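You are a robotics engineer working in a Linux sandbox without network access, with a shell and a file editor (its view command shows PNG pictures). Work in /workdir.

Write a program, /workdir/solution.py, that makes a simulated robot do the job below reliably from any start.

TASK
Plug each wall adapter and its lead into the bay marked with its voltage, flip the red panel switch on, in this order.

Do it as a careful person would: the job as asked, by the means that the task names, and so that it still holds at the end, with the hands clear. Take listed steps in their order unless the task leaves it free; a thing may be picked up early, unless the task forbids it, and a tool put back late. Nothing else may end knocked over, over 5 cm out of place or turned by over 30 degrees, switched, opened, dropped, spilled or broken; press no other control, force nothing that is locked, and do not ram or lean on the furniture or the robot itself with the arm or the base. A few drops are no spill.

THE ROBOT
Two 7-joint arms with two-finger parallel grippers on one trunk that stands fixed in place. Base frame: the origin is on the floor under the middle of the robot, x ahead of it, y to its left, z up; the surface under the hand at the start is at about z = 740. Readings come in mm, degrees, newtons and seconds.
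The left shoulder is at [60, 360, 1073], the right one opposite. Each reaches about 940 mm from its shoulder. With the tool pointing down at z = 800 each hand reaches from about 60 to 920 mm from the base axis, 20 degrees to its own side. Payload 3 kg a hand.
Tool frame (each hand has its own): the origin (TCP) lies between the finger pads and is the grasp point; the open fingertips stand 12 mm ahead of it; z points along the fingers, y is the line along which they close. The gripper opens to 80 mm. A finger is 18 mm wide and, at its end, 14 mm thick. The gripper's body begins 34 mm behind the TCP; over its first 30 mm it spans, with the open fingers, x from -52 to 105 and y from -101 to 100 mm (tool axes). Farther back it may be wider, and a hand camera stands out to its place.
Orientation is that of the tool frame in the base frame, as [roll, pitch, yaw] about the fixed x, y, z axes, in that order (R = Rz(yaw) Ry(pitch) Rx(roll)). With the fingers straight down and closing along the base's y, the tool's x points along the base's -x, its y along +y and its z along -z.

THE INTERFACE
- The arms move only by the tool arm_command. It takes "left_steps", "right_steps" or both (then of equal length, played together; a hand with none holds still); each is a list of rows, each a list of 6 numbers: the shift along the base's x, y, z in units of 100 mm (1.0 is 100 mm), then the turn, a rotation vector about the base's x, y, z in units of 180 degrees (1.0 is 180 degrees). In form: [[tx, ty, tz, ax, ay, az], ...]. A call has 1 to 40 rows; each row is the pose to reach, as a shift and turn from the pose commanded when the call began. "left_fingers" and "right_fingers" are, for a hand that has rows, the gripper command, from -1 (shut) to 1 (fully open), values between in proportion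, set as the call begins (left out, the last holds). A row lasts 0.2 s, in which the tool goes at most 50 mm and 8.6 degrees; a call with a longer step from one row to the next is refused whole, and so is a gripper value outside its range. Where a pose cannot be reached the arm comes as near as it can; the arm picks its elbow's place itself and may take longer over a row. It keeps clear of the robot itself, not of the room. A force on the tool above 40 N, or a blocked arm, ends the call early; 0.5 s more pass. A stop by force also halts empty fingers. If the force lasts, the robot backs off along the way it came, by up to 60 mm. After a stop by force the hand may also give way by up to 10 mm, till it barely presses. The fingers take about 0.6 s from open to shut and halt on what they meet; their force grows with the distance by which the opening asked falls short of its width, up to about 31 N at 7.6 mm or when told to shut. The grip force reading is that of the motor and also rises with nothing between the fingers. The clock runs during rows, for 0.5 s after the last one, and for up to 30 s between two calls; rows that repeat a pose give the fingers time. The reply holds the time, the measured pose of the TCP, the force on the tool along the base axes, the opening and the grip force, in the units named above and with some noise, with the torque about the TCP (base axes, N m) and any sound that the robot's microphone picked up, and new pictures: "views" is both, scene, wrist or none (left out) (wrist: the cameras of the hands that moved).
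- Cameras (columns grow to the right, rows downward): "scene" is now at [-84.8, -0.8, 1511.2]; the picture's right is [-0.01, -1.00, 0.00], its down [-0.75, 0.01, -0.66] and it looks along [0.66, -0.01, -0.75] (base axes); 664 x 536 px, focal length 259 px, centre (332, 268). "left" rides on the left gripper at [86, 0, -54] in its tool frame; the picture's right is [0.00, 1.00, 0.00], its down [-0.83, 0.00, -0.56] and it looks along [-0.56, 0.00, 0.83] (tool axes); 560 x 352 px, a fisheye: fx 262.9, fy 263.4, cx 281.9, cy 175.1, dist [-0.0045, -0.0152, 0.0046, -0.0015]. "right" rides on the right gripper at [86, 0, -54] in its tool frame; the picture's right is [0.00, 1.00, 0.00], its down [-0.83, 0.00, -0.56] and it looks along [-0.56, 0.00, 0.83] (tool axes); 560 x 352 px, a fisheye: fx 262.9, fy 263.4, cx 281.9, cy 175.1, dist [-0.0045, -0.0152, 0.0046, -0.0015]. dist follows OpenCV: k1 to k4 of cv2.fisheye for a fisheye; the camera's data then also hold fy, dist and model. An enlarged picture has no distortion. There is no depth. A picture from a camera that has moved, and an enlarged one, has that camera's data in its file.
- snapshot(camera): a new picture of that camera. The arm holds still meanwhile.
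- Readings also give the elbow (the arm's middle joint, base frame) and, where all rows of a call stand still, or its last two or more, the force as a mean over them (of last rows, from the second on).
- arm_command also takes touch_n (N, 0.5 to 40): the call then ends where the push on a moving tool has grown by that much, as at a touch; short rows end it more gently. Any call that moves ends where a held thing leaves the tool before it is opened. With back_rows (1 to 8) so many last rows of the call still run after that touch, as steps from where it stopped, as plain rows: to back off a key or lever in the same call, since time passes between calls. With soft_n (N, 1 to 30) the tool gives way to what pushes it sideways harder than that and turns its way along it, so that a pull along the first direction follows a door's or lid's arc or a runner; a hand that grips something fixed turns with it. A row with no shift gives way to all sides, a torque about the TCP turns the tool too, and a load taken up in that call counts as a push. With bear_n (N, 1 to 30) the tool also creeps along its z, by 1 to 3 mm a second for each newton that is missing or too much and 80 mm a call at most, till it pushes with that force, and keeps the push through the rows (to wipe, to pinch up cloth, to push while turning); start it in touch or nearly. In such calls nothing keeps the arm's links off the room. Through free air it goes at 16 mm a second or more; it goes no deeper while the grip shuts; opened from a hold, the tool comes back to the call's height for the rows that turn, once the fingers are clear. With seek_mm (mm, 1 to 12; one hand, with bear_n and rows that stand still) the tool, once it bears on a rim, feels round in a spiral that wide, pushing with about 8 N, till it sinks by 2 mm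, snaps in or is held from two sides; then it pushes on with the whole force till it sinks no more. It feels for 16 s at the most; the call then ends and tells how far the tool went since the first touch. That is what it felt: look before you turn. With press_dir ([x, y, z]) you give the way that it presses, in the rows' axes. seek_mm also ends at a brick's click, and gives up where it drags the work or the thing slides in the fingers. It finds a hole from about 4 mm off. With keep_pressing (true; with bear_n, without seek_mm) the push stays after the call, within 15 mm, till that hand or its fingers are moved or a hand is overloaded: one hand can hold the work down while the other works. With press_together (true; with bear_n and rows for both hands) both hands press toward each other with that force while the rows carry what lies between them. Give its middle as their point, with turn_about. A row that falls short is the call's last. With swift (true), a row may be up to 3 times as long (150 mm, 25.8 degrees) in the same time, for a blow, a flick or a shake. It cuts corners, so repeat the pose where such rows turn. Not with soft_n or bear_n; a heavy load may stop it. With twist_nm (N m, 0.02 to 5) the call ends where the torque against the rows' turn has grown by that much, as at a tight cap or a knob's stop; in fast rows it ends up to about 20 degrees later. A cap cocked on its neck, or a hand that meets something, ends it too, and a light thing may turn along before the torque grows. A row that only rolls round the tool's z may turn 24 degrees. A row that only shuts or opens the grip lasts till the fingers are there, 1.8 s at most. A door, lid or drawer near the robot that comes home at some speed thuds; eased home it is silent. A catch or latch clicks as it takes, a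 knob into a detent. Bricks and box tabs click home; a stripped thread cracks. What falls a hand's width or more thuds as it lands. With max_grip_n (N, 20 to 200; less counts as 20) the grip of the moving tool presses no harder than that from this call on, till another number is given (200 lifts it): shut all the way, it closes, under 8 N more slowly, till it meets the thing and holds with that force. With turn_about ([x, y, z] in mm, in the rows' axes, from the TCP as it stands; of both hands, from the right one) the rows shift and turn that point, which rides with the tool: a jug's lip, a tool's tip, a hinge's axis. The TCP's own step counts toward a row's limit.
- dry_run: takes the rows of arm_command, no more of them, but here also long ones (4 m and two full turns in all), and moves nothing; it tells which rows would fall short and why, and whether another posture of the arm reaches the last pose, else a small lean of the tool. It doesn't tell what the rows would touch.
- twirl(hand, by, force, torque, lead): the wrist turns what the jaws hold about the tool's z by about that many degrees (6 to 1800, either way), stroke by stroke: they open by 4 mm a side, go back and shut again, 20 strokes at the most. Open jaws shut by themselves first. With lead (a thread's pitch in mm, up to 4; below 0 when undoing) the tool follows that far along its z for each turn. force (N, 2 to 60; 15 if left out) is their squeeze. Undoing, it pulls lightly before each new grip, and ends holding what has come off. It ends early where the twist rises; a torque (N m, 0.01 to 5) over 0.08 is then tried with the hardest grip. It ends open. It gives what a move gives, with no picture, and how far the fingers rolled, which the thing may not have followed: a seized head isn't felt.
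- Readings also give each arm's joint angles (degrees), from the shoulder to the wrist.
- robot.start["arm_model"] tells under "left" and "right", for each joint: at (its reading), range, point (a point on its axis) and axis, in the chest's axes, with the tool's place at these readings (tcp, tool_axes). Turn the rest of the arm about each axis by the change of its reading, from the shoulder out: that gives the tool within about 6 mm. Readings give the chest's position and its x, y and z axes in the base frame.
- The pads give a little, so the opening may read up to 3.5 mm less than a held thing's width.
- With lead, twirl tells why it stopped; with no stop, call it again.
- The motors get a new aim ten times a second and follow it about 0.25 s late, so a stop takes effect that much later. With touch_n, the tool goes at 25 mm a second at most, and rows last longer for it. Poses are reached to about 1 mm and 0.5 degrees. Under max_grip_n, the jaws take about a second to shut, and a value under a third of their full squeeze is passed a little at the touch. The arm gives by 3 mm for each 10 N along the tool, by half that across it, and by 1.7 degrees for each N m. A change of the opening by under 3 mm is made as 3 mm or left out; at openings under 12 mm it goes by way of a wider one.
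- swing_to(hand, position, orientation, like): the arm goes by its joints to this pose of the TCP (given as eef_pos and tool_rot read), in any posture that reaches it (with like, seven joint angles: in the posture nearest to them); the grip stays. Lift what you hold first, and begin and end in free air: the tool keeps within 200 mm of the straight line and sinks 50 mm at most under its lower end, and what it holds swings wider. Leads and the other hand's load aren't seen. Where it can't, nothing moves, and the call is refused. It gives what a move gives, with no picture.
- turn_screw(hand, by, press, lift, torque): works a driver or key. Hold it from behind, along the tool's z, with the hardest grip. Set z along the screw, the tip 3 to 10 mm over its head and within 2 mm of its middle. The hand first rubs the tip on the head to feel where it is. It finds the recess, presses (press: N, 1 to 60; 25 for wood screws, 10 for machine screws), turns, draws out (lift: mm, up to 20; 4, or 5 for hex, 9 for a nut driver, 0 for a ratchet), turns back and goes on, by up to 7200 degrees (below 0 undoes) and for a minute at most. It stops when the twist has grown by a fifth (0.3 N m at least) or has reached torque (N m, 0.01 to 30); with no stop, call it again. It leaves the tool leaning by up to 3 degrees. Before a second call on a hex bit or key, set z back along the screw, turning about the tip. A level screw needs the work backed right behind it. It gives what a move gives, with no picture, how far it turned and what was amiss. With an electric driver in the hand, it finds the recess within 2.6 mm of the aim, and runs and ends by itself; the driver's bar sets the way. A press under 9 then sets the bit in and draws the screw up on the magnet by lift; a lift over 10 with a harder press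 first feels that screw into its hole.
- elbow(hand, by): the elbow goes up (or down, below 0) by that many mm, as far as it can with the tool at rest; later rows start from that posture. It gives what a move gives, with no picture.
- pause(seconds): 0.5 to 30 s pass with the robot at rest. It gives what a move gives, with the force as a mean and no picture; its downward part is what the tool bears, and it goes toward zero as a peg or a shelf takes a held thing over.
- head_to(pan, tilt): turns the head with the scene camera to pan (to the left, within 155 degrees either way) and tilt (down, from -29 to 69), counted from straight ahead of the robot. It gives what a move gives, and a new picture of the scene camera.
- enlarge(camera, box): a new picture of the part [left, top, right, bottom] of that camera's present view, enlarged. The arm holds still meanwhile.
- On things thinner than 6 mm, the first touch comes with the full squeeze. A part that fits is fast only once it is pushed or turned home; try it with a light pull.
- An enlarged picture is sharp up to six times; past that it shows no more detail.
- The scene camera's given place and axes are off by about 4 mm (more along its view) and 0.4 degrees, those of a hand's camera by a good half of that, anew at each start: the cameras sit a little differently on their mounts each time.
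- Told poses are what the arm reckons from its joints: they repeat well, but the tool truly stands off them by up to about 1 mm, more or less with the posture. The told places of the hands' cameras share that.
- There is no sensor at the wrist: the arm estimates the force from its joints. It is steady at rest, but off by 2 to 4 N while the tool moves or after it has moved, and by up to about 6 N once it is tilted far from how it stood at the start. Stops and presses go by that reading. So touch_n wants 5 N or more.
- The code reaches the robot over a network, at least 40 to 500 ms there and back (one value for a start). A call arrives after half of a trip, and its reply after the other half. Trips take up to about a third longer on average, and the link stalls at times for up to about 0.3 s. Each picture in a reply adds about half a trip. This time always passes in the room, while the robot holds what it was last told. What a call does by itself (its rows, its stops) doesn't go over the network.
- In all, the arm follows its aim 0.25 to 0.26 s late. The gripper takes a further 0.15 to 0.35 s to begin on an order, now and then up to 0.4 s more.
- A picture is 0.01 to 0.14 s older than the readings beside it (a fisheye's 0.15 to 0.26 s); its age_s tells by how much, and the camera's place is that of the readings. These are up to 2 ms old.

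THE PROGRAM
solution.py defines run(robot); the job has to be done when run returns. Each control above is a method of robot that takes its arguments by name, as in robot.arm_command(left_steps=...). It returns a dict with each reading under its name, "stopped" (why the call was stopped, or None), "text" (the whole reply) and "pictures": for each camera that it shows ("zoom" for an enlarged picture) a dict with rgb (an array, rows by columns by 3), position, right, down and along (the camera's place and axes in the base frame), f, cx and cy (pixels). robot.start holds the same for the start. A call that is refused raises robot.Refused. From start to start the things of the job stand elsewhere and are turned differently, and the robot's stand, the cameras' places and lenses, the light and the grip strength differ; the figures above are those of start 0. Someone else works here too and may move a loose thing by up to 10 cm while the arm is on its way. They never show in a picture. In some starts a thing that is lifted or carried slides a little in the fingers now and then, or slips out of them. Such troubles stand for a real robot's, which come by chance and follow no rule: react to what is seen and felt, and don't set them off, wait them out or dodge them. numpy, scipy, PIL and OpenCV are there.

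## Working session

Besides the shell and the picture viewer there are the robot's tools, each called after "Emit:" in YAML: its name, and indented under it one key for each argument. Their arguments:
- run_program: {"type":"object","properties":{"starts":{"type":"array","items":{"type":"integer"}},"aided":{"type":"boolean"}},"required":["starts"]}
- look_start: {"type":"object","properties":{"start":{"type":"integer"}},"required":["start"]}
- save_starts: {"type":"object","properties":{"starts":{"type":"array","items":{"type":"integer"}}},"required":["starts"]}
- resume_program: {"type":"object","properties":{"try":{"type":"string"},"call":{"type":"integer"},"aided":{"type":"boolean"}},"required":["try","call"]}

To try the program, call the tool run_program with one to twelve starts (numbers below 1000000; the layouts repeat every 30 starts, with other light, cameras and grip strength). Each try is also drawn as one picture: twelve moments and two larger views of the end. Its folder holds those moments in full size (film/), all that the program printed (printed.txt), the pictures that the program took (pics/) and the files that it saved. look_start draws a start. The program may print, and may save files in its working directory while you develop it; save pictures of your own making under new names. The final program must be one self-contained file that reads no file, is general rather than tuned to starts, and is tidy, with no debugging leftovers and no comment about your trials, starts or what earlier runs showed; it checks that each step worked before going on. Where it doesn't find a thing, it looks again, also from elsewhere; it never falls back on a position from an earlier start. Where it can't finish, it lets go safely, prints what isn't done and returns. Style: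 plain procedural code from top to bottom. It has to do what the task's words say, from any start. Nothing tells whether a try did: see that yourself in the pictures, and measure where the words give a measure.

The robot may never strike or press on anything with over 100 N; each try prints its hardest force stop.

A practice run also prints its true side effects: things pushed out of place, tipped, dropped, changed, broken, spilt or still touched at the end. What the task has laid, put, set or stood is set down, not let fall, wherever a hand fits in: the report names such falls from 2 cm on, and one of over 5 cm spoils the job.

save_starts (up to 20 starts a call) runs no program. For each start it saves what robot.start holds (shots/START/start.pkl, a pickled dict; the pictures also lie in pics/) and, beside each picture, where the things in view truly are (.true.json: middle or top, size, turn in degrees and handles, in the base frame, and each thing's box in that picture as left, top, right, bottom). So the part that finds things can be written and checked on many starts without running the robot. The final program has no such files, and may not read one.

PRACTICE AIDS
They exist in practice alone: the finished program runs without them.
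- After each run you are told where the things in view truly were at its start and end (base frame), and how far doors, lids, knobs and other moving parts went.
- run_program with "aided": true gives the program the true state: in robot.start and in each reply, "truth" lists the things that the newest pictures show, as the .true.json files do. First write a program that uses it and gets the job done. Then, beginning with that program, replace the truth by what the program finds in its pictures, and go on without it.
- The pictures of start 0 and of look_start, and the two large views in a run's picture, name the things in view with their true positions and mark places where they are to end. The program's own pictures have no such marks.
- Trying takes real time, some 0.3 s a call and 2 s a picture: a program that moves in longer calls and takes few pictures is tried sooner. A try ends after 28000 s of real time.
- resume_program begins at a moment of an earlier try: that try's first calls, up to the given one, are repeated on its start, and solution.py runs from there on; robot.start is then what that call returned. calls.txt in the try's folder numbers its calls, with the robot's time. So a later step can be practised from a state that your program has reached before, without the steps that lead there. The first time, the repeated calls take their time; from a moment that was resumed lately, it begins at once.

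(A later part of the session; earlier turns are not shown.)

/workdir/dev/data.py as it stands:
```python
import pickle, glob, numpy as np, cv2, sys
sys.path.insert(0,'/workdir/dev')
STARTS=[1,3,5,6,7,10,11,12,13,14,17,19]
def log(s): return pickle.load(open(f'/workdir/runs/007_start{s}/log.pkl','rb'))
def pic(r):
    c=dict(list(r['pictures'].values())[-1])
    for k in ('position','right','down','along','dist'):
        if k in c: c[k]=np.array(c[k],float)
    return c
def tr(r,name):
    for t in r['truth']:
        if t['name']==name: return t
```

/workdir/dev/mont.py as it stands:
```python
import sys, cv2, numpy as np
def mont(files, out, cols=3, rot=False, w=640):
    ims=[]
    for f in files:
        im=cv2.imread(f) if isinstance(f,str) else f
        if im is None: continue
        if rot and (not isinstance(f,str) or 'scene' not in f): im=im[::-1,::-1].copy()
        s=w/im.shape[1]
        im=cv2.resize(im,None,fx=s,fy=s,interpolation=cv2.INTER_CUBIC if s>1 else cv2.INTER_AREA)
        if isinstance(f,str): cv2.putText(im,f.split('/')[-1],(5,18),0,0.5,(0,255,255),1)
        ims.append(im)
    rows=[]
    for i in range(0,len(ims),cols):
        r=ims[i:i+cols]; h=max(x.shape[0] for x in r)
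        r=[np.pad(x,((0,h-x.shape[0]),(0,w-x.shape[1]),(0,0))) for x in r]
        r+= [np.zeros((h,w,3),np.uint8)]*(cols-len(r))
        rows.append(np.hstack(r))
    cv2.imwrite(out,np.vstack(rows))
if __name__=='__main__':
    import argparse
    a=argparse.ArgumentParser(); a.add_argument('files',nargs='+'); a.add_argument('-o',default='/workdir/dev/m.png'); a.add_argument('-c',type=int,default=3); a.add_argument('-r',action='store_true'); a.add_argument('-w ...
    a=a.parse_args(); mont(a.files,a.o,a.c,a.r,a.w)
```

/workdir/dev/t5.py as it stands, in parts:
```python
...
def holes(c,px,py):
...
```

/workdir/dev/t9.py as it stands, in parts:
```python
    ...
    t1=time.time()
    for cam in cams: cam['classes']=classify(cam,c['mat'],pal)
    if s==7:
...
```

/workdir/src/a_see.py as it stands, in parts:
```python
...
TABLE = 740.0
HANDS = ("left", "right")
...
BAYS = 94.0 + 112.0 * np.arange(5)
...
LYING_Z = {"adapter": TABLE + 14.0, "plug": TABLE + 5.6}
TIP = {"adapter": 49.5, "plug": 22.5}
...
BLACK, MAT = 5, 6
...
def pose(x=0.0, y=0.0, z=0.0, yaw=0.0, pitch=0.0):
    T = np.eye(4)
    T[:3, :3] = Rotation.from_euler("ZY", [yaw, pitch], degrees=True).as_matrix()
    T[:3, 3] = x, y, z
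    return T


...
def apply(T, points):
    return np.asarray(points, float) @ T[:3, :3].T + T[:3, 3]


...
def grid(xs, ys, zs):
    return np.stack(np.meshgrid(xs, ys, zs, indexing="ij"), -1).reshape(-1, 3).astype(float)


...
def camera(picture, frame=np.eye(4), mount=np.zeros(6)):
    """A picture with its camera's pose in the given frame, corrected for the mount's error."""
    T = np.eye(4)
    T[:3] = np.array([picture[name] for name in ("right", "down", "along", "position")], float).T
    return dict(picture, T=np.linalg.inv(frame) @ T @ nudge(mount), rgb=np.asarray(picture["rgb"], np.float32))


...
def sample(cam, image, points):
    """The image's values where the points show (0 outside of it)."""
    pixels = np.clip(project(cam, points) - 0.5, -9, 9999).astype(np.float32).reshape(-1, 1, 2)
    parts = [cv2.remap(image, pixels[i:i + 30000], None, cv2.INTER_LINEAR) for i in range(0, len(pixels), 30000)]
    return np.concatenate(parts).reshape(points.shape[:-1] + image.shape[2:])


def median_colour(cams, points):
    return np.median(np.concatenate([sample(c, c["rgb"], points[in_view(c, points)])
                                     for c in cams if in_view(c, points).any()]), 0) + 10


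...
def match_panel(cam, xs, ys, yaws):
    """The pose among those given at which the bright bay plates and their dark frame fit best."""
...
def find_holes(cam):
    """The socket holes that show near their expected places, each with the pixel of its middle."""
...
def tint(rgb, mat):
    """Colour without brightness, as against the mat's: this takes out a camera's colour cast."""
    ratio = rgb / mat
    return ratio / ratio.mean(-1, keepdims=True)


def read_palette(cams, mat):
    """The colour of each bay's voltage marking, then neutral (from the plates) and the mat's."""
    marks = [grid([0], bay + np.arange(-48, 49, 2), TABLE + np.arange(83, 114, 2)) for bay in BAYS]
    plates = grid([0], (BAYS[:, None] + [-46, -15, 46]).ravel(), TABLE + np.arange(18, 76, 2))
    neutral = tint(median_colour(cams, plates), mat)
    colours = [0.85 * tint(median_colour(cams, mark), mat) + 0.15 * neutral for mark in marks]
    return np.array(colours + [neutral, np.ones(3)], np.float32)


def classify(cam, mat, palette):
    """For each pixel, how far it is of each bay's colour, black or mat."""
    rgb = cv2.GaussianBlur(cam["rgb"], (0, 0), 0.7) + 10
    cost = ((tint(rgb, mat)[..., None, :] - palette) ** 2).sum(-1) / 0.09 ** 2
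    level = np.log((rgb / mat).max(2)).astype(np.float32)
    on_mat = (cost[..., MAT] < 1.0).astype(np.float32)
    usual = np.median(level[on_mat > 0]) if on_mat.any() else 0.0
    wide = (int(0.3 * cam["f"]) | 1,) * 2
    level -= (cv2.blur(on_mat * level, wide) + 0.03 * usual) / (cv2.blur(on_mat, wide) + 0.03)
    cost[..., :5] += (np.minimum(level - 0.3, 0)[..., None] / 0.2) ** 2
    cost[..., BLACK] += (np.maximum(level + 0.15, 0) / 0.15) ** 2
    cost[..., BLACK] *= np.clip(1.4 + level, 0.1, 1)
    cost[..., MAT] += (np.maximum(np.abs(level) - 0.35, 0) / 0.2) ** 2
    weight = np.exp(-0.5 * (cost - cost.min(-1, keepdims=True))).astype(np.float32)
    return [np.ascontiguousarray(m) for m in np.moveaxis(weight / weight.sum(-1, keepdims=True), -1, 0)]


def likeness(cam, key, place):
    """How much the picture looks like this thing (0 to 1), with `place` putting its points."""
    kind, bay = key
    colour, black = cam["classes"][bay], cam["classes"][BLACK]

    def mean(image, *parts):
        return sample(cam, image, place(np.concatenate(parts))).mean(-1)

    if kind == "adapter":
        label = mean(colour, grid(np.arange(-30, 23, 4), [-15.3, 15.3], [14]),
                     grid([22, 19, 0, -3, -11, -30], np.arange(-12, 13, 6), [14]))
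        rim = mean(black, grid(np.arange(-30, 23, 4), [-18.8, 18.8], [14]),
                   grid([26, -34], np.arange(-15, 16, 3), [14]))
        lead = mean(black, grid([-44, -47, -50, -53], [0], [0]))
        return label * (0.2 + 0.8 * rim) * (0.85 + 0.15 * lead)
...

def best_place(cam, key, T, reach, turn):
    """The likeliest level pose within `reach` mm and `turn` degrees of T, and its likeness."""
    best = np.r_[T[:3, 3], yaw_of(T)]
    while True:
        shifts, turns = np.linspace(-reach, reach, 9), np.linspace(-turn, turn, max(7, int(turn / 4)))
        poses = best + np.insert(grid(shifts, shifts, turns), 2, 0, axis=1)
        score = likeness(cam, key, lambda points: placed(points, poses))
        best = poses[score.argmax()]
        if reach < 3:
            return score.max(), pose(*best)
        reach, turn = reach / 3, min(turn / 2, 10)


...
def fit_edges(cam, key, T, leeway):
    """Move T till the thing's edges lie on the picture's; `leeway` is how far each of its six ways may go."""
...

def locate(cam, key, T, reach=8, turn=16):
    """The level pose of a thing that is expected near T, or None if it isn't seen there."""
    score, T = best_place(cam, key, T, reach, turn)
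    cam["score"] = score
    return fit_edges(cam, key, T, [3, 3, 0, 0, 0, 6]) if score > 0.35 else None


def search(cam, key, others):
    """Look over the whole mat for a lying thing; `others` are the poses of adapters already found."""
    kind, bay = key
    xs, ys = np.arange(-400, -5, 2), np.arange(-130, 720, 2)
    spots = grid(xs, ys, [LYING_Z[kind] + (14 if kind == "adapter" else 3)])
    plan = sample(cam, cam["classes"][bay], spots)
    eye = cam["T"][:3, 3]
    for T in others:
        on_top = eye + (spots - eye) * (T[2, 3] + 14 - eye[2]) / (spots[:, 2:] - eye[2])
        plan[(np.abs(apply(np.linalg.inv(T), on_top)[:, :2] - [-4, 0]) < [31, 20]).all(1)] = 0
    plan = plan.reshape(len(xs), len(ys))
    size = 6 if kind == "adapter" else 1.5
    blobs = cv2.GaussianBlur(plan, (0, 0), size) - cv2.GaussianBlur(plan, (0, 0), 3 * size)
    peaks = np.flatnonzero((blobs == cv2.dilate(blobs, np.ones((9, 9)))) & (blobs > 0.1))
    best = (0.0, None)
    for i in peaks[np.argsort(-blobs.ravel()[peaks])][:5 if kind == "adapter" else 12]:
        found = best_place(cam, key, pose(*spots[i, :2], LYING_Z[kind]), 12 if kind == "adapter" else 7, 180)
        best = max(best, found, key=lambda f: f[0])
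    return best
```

View /workdir/dev/m.png

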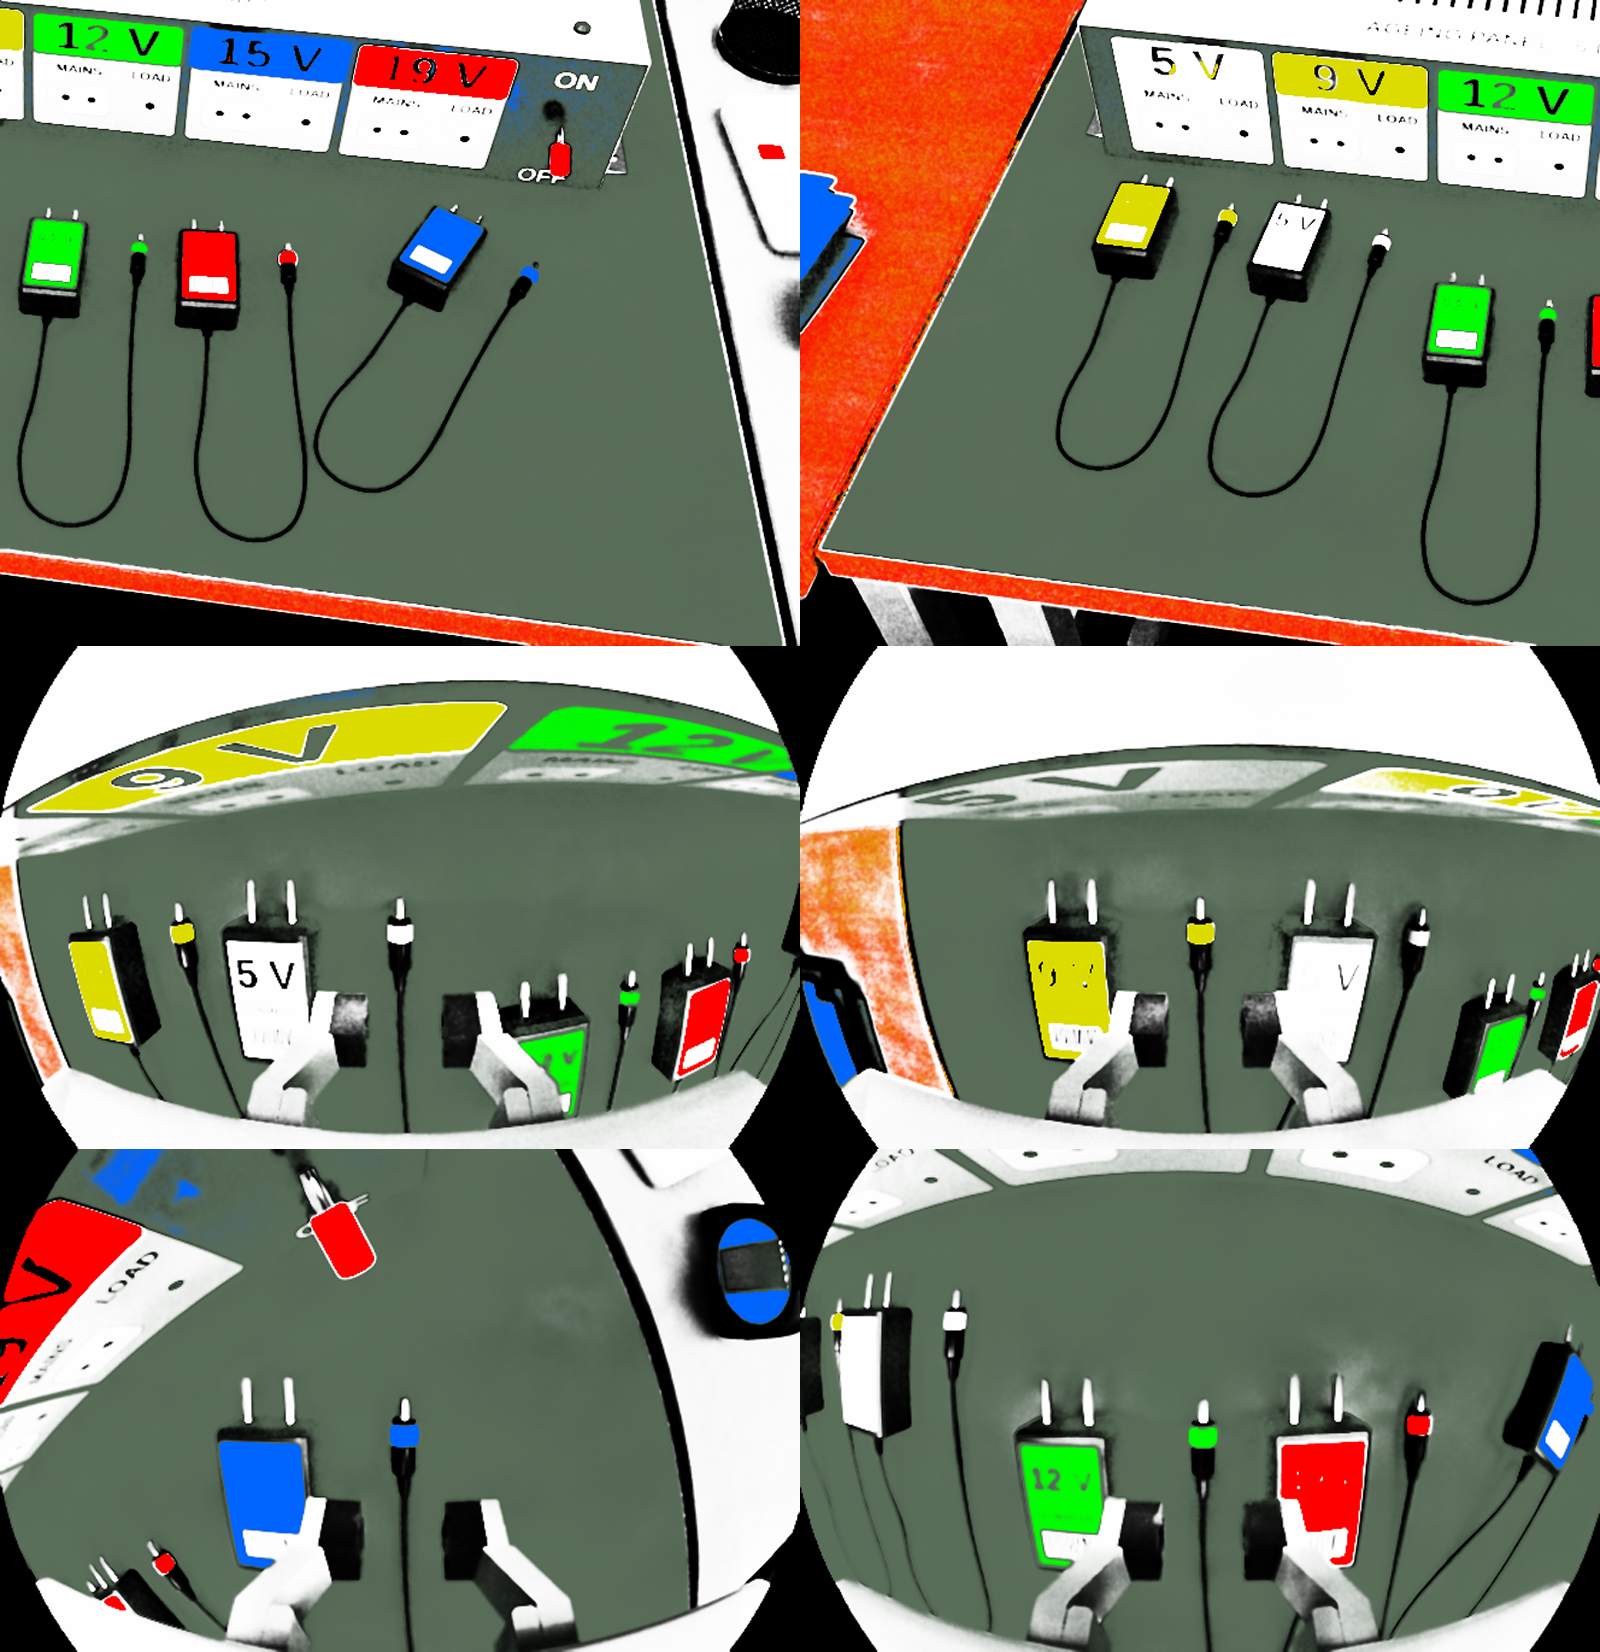

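```bash
cd /workdir/dev && python3 mont.py ../runs/007_start1/pics/001_zoom.png ../runs/007_start19/pics/001_zoom.png ../runs/007_start19/pics/002_zoom.png $(ls ../runs/007_start3/pics/*.png | sed -n 6,8p) $(ls ../runs/007_start13/pics/*left.png | sed -n 4p) $(ls ../runs/007_start12/pics/*left.png | sed -n 4p) $(ls ../runs/007_start7/pics/*left.png | sed -n 2p) -c 3 -w 660
```

```text
(no output)
```

View /workdir/dev/m.png

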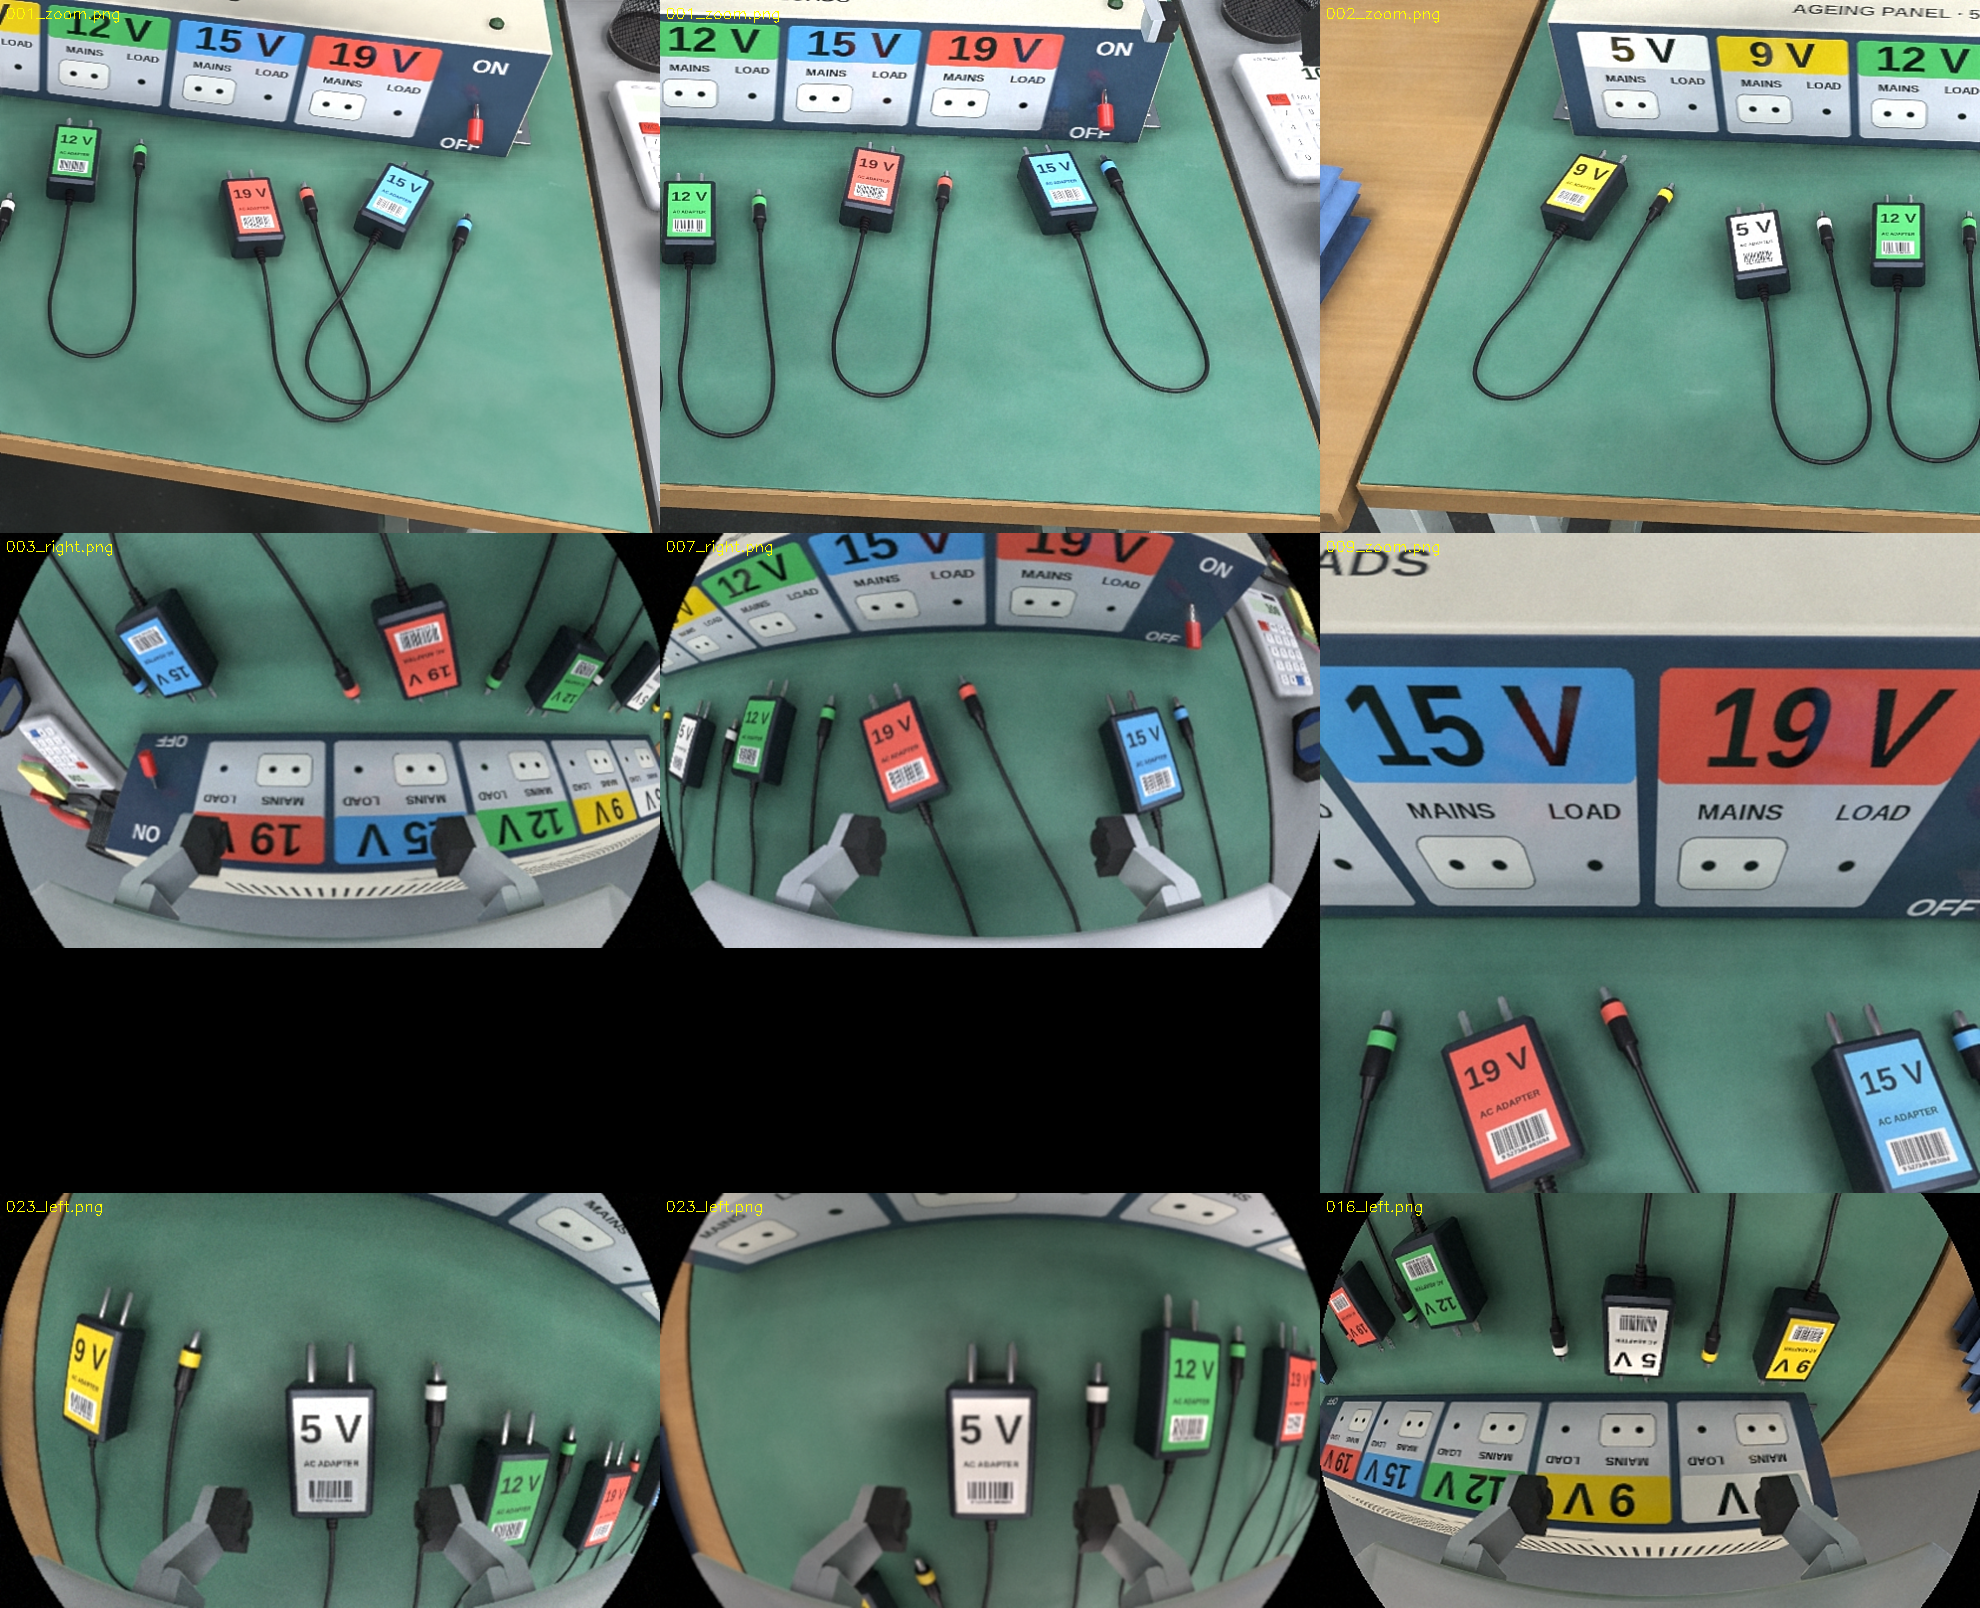

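```bash
cd /workdir/src && python3 - <<'E'
s=open('a_see.py').read()
a=s.index('def read_palette'); b=s.index('def best_place')
s=s[:a]+'''def read_palette(cams, mat):
    """Tints from full to washed out: of each bay's voltage marking, of neutral (the plates) and of the mat."""
    marks = [grid([0], bay + np.arange(-48, 49, 2), TABLE + np.arange(83, 114, 2)) for bay in BAYS]
    plates = grid([0], (BAYS[:, None] + [-46, -15, 46]).ravel(), TABLE + np.arange(18, 76, 2))
    neutral = tint(median_colour(cams, plates), mat)
    colours = np.array([tint(median_colour(cams, mark), mat) for mark in marks])
    return np.array([[*(neutral + full * (colours - neutral)), neutral, np.ones(3)]
                     for full in (1.0, 0.75, 0.5)], np.float32)


def classify(cam, mat, palette):
    """Give each pixel its brightness over the mat near it, and how far it is of each colour, black or mat."""
    rgb = cv2.GaussianBlur(cam["rgb"], (0, 0), 0.7) + 10
    tints = tint(rgb, mat).astype(np.float32)[..., None, :]
    cost = np.min([((tints - shades) ** 2).sum(-1) for shades in palette], 0) / 0.09 ** 2
    level = np.log((rgb / mat).max(2)).astype(np.float32)
    on_mat = (cost[..., MAT] < 1.0).astype(np.float32)
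    usual = np.median(level[on_mat > 0]) if on_mat.any() else 0.0
    wide = (int(0.3 * cam["f"]) | 1,) * 2
    level -= (cv2.blur(on_mat * level, wide) + 0.03 * usual) / (cv2.blur(on_mat, wide) + 0.03)
    colourless = np.linalg.norm(palette[0, :5] - palette[0, BLACK], axis=1) < 0.2
    cost[..., :5] += (np.minimum(level[..., None] - np.where(colourless, 0.6, 0.25), 0) / 0.2) ** 2
    cost[..., BLACK] += (np.maximum(level + 0.05, 0) / 0.15) ** 2
    cost[..., BLACK] *= np.clip(1.4 + level, 0.1, 1)
    cost[..., MAT] += (np.maximum(np.abs(level) - 0.35, 0) / 0.2) ** 2
    weight = np.exp(-0.5 * (cost - cost.min(-1, keepdims=True))).astype(np.float32)
    cam["level"] = level
    cam["classes"] = np.ascontiguousarray(np.moveaxis(weight / weight.sum(-1, keepdims=True), -1, 0))


def likeness(cam, key, place):
    """How much the picture looks like this thing (0 to 1), with `place` putting its points."""
    kind, bay = key
    colour, black = cam["classes"][bay], cam["classes"][BLACK]

    def read(image, *parts):
        return sample(cam, image, place(np.concatenate(parts)))

    def border(out):
        return (grid(np.arange(-28, 23, 6), [-17 - out, 17 + out], [14]),
                grid([24 + out, -32 - out], np.arange(-14, 15, 4), [14]))

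    if kind == "adapter":
        label = read(colour, *border(-2), grid([19, 0, -3, -11], [-10, 0, 10], [14])).mean(-1)
        step = read(cam["level"], *border(-1.7)) - read(cam["level"], *border(1.7))
        return label * (0.2 + 0.8 * np.clip(step / 0.5, 0, 1).mean(-1))
    band = read(colour, grid([3.5, 5.5, 7.5], [-3.5, 0, 3.5], [3])).mean(-1)
    body = read(black, grid([-2, -6, -10], [-3, 0, 3], [2]), grid([-14, -17, -20], [0], [1])).mean(-1)
    flanks = grid(np.arange(-20, 13, 4), [-9, 9], [0])
    return band * body * (1 - 0.7 * read(black, flanks).mean(-1)) * (1 - 0.5 * read(colour, flanks).mean(-1))


'''+s[b:]
a=s.index('def locate'); b=s.index('def search')
s=s[:a]+'''def faces_forward(cam, T):
    """Tell an adapter's front from its back by where the label is blank and where it has small print."""
    blank, printed = (sample(cam, cam["level"], apply(T, grid(rows, np.arange(-10, 11), [14]))).mean()
                      for rows in ([-1.2, 17.8], [-6.8, -25.8]))
    return blank > printed


def locate(cam, key, T, reach=8, turn=16):
    """The level pose of a thing that is expected near T, or None if it isn't seen there."""
    score, T = best_place(cam, key, T, reach, turn)
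    cam["score"] = score
    T = fit_edges(cam, key, T, [3, 3, 0, 0, 0, 6]) if score > 0.35 else None
    if T is not None and key[0] == "adapter" and not faces_forward(cam, T):
        T = T @ pose(-8, yaw=180)
    return T


'''+s[b:]
s=s.replace('''        found = best_place(cam, key, pose(*spots[i, :2], LYING_Z[kind]), 12 if kind == "adapter" else 7, 180)
        best = max(best, found, key=lambda f: f[0])
''','''        score, T = best_place(cam, key, pose(*spots[i, :2], LYING_Z[kind]), 12 if kind == "adapter" else 7, 180)
        around = apply(T, grid(*[np.linspace(-1.2, 1.2, 12) * TIP[kind]] * 2, [0]))
        score *= min(1.0, sample(cam, cam["classes"][MAT], around).mean() / 0.35)
        best = max(best, (score, T), key=lambda found: found[0])
''')
open('a_see.py','w').write(s)
E
cd ../dev && sed -i "s/cam\['classes'\]=classify(/classify(/g" t9.py && python3 t9.py; cat > t10.py <<'E'
import sys,time; sys.path.insert(0,'/workdir/src')
from data import *
from a_see import *
def P(r): return list(r['pictures'].values())[-1]
for s in STARTS:
    L=log(s); px,py,_=tr(L[0][1],'red panel switch')['pivot']; F=pose(px+7,py-6)
    for h in HANDS:
        o=[]
        for tag,r in L:
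            if tag.startswith(h+' cal'):
                near = np.arange(-24, 25, 1.5)
                sc,sh=match_panel(camera(P(r),F),near,near,[0]); f=find_holes(camera(P(r),F@sh))
                o.append((round(float(sc),2),(sh[:2,3]+[7,-6]).tolist(),len(f)))
        print(s,h,o)
E
python3 t10.py
```

```text
1 scene ('adapter', 1) [-7.3000e+00  1.7000e-01 -1.7989e+02  6.8000e-01]
1 time 0.1 2.3 1.4
3 scene ('adapter', 2) [  -6.18    0.45 -179.6     0.99]
3 right CAL FAILED
3 time 0.1 2.2 0.7
5 scene ('adapter', 2) [  -6.94   -0.55 -180.      0.99]
5 time 0.1 2.1 1.4
6 scene ('adapter', 2) [  -6.49   -0.24 -179.61    0.97]
6 time 0.1 2.3 1.4
7 scene ('adapter', 2) [ -7.29  -0.32 179.86   0.99]
7 time 0.1 2.0 1.4
10 scene ('adapter', 2) [-7.5700e+00  2.0000e-02  1.7977e+02  9.9000e-01]
10 time 0.1 2.3 1.4
11 scene ('adapter', 2) [  -6.02    0.24 -179.54    0.99]
11 time 0.1 2.2 1.4
12 scene ('adapter', 2) [  -7.38    0.37 -179.55    1.  ]
12 time 0.1 2.2 1.4
13 time 0.1 2.3 1.3
14 time 0.1 1.9 1.3
17 time 0.1 2.0 1.4
19 scene ('adapter', 1) [ -6.73  -0.42 179.85   0.56]
19 time 0.1 2.1 1.4
('scene', 'adapter') mean [-0.2   0.03 -8.95  0.98] sd [ 2.85  0.43 69.04  0.07] min [  -7.57   -0.94 -180.      0.56] max [  2.07   1.01 179.86   1.  ]
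('scene', 'plug') mean [1.75 0.01 0.17 0.96] sd [0.84 0.32 1.03 0.03] min [ 0.49 -0.79 -2.68  0.83] max [3.25 0.62 2.19 0.98]
('cal', 'left') mean [-0.22  0.33  0.08  0.  ] sd [1.29 0.71 0.1  0.  ] min [-1.7  -0.5  -0.06  0.  ] max [3.08 2.11 0.26 0.  ]
('hand', 'adapter') mean [0.91 0.09 0.11 0.99] sd [0.58 0.58 0.27 0.01] min [-0.45 -1.67 -0.37  0.98] max [1.8  1.71 0.72 1.  ]
('hand', 'plug') mean [ 1.42  0.17 -0.62  0.95] sd [0.52 0.41 0.92 0.02] min [-0.13 -0.75 -2.23  0.89] max [2.53 0.95 2.11 0.98]
('cal', 'right') mean [-0.49 -0.14  0.02  0.  ] sd [0.78 0.54 0.11 0.  ] min [-1.8  -0.86 -0.19  0.  ] max [0.71 1.07 0.21 0.  ]
1 left [(0.92, [-2.0, -1.5], 13), (0.73, [4.0, 3.0], 12), (0.9, [5.5, 3.0], 7)]
1 right [(0.88, [-2.0, -3.0], 13), (0.6, [-2.0, -3.0], 11), (0.9, [1.0, -1.5], 6)]
3 left [(0.9, [2.5, 1.5], 14), (0.77, [-2.0, 0.0], 11), (0.89, [-3.5, -1.5], 6)]
3 right [(0.88, [4.0, -4.5], 13), (0.45, [-6.5, 18.0], 4), (0.81, [-5.0, 0.0], 6)]
5 left [(0.92, [1.0, 0.0], 15), (0.73, [1.0, 3.0], 12), (0.9, [-0.5, 3.0], 7)]
5 right [(0.9, [-0.5, -4.5], 15), (0.57, [-0.5, 0.0], 11), (0.9, [-3.5, 0.0], 6)]
6 left [(0.9, [-2.0, 4.5], 13), (0.82, [1.0, 0.0], 12), (0.9, [2.5, 0.0], 6)]
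6 right [(0.87, [-0.5, 0.0], 15), (0.59, [-3.5, 0.0], 10), (0.91, [-5.0, -4.5], 6)]
7 left [(0.68, [5.5, 6.0], 15), (0.6, [2.5, 4.5], 12), (0.7, [1.0, 0.0], 6)]
7 right [(0.86, [-2.0, 0.0], 13), (0.61, [4.0, 0.0], 11), (0.9, [5.5, -1.5], 6)]
10 left [(0.92, [-3.5, 1.5], 15), (0.76, [2.5, 3.0], 12), (0.9, [2.5, -1.5], 6)]
10 right [(0.9, [-5.0, 0.0], 14), (0.63, [2.5, -1.5], 11), (0.91, [2.5, -6.0], 6)]
11 left [(0.9, [-2.0, -3.0], 12), (0.83, [-2.0, 0.0], 11), (0.89, [-3.5, 0.0], 6)]
11 right [(0.91, [-2.0, -1.5], 15), (0.62, [-2.0, -1.5], 11), (0.91, [-3.5, 1.5], 6)]
12 left [(0.87, [-2.0, 1.5], 12), (0.83, [-2.0, 0.0], 10), (0.9, [-0.5, 1.5], 7)]
12 right [(0.84, [-3.5, 0.0], 13), (0.7, [-0.5, 1.5], 11), (0.9, [1.0, 0.0], 6)]
13 left [(0.9, [-2.0, 0.0], 13), (0.83, [-2.0, 1.5], 11), (0.9, [-2.0, -1.5], 6)]
13 right [(0.87, [2.5, 1.5], 11), (0.61, [2.5, 0.0], 10), (0.91, [2.5, 1.5], 6)]
14 left [(0.89, [-3.5, -1.5], 12), (0.82, [1.0, 0.0], 10), (0.9, [1.0, 3.0], 7)]
14 right [(0.89, [1.0, -1.5], 13), (0.55, [1.0, -3.0], 11), (0.9, [-0.5, -4.5], 6)]
17 left [(0.89, [-0.5, 3.0], 12), (0.85, [-0.5, 1.5], 10), (0.92, [1.0, -3.0], 6)]
17 right [(0.9, [-2.0, -6.0], 15), (0.63, [-0.5, 3.0], 11), (0.9, [-2.0, -1.5], 6)]
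19 left [(0.91, [-5.0, -1.5], 15), (0.78, [-0.5, -3.0], 11), (0.9, [2.5, 0.0], 7)]
19 right [(0.89, [-2.0, -1.5], 15), (0.59, [1.0, 0.0], 11), (0.9, [-0.5, -4.5], 6)]
```

```bash
cd /workdir/dev && cat > t11.py <<'E'
from calib import *
for s in (7,5):
    L=log(s); px,py,_=tr(L[0][1],'red panel switch')['pivot']
    for tag,r in L:
        if tag.startswith('left cal'):
            c=pic(r); print(tag,c['position'],r['left_eef_pos'],r['left_tool_rot'],r['left_joint angles'],c['f'],c['age_s'],[(int(H[1]),np.round(e[1:],1).tolist(),round(float(dia),1)) for H,d,e,dia in holes(c,px,py)])
E
python3 t11.py
```

```text
left cal0 [486.8 233.8 900.4] [585.0, 233.5, 879.5] [179.9, 19.8, -179.9] [16.2, 13.6, -5.1, 140.8, -24.6, 6.8, 35.5] 262.9 0.228 [(234, [-6.1, -1.4], 5.6), (346, [6.9, -1.5], 5.4), (327, [7.3, -1.5], 5.0), (458, [3.1, -1.5], 5.7), (439, [3.8, -1.5], 5.7), (397, [5.3, -1.5], 6.2), (570, [-0.6, -1.4], 5.8), (551, [0.0, -1.4], 5.7), (509, [1.4, -1.5], 6.3)]
left cal1 [548.6 233.5 938.6] [534.7, 233.2, 840.1] [-179.9, -50.0, -0.2] [-1.9, 14.9, 16.9, 142.9, -151.6, 30.1, -19.1] 262.9 0.237 [(346, [5.0, -3.2], 5.8), (327, [5.6, -3.1], 5.8), (458, [1.7, -3.5], 5.9), (439, [2.3, -3.5], 5.9), (397, [3.5, -3.3], 6.3), (570, [-1.3, -4.0], 5.9), (551, [-0.8, -3.9], 6.0), (509, [0.3, -3.7], 6.4)]Traceback (most recent call last):
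  File "/workdir/dev/t11.py", line 6, in <module>
    c=pic(r); print(tag,c['position'],r['left_eef_pos'],r['left_tool_rot'],r['left_joint angles'],c['f'],c['age_s'],[(int(H[1]),np.round(e[1:],1).tolist(),round(float(dia),1)) for H,d,e,dia in holes(c,px,py)])
                                      ~^^^^^^^^^^^^^^^^
KeyError: 'left_eef_pos'
```

```bash
cd /workdir/dev && python3 - <<'E'
from data import *
from mont import mont
ims=[]
for s in STARTS:
    L=log(s); r=L[-1][1]; ims.append(np.ascontiguousarray(pic(r)['rgb'][60:460,:,::-1]))
    r=[x for t,x in L if t=='left hover nine volt barrel plug'][0]
    print(s,r['right_joint angles'],r['left_joint angles'])
mont(ims,'m.png',4,False,480)
print(L[0][1]['arm_model']['right'])
E
```

```text
1 [-22.6, -10.2, 31.0, 140.8, 3.7, 23.3, -174.0] [-9.5, 24.7, 9.9, 130.8, -81.6, 15.6, -74.1]
3 [3.6, -13.3, 16.8, 144.4, -11.2, 25.2, -150.1] [118.8, -33.4, -132.3, 135.0, -104.9, 22.6, -84.2]
5 [-23.9, -10.8, 27.1, 142.0, 8.9, 22.6, -183.8] [1.1, 27.7, 6.8, 127.7, -95.5, -0.1, -92.1]
6 [-4.7, -18.4, 7.9, 150.7, 2.7, 22.7, -178.9] [-22.2, 26.2, 24.9, 131.3, -140.6, -4.8, -73.2]
7 [-28.8, -11.0, 37.4, 140.9, 6.9, 23.2, -176.0] [-23.3, 32.2, 24.0, 124.5, -88.2, 9.7, -100.6]
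10 [-22.8, -10.5, 25.8, 141.8, 7.6, 23.0, -182.6] [0.3, 22.4, 5.5, 133.6, -113.6, 1.8, -67.7]
11 [13.9, -28.4, -12.5, 158.8, -15.7, 24.5, -165.4] [-16.4, 24.2, 21.4, 132.4, -140.6, -2.7, -64.5]
12 [-22.4, -10.2, 30.8, 140.9, 3.5, 23.1, -173.8] [7.7, 14.6, 0.0, 145.0, -113.5, 8.5, -49.2]
13 [-22.3, -10.1, 19.8, 141.8, 10.7, 22.9, -191.0] [3.6, 26.2, 5.1, 129.0, -97.5, 1.6, -84.2]
14 [-38.0, -1.9, 40.3, 132.7, 0.1, 23.6, -177.4] [0.5, 32.4, 5.8, 117.9, -63.8, 18.3, -87.9]
17 [-31.7, -11.6, 35.0, 141.7, 11.9, 23.2, -185.8] [12.1, 17.5, -0.7, 140.6, -109.9, 7.1, -55.2]
19 [-27.3, -1.7, 29.6, 132.7, 0.0, 23.6, -177.8] [-18.5, 36.3, 21.9, 120.1, -69.6, 5.2, -130.6]
{'at': [5.83, -15.22, 5.36, 136.73, 1.61, 58.43, 10.18], 'range': [[-164.0, 164.0], [-99.0, 99.0], [-164.0, 164.0], [6.0, 174.0], [-164.0, 164.0], [-33.0, 179.0], [-209.0, 119.0]], 'point': [[60.0, -360.0, 0.0], [60.0, -360.0, 0.0], [-22.5, -368.4, 304.9], [55.5, -352.7, 326.5], [419.7, -285.2, 195.8], [419.7, -285.2, 195.8], [506.3, -269.7, 88.8]], 'axis': [[0.0, 0.0, 1.0], [-0.1016, 0.9948, 0.0], [-0.2612, -0.0267, 0.9649], [-0.1908, 0.9813, -0.0245], [0.8388, 0.15, -0.5234], [-0.1764, 0.9843, -0.0005], [0.0003, -0.0005, -1.0]], 'slides': [False, False, False, False, False, False, False], 'tcp': [506.4, -269.7, -11.2], 'tool_axes': [[-1.0, 0.0004, -0.0003], [0.0004, 1.0, -0.0005], [0.0003, -0.0005, -1.0]]}
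```

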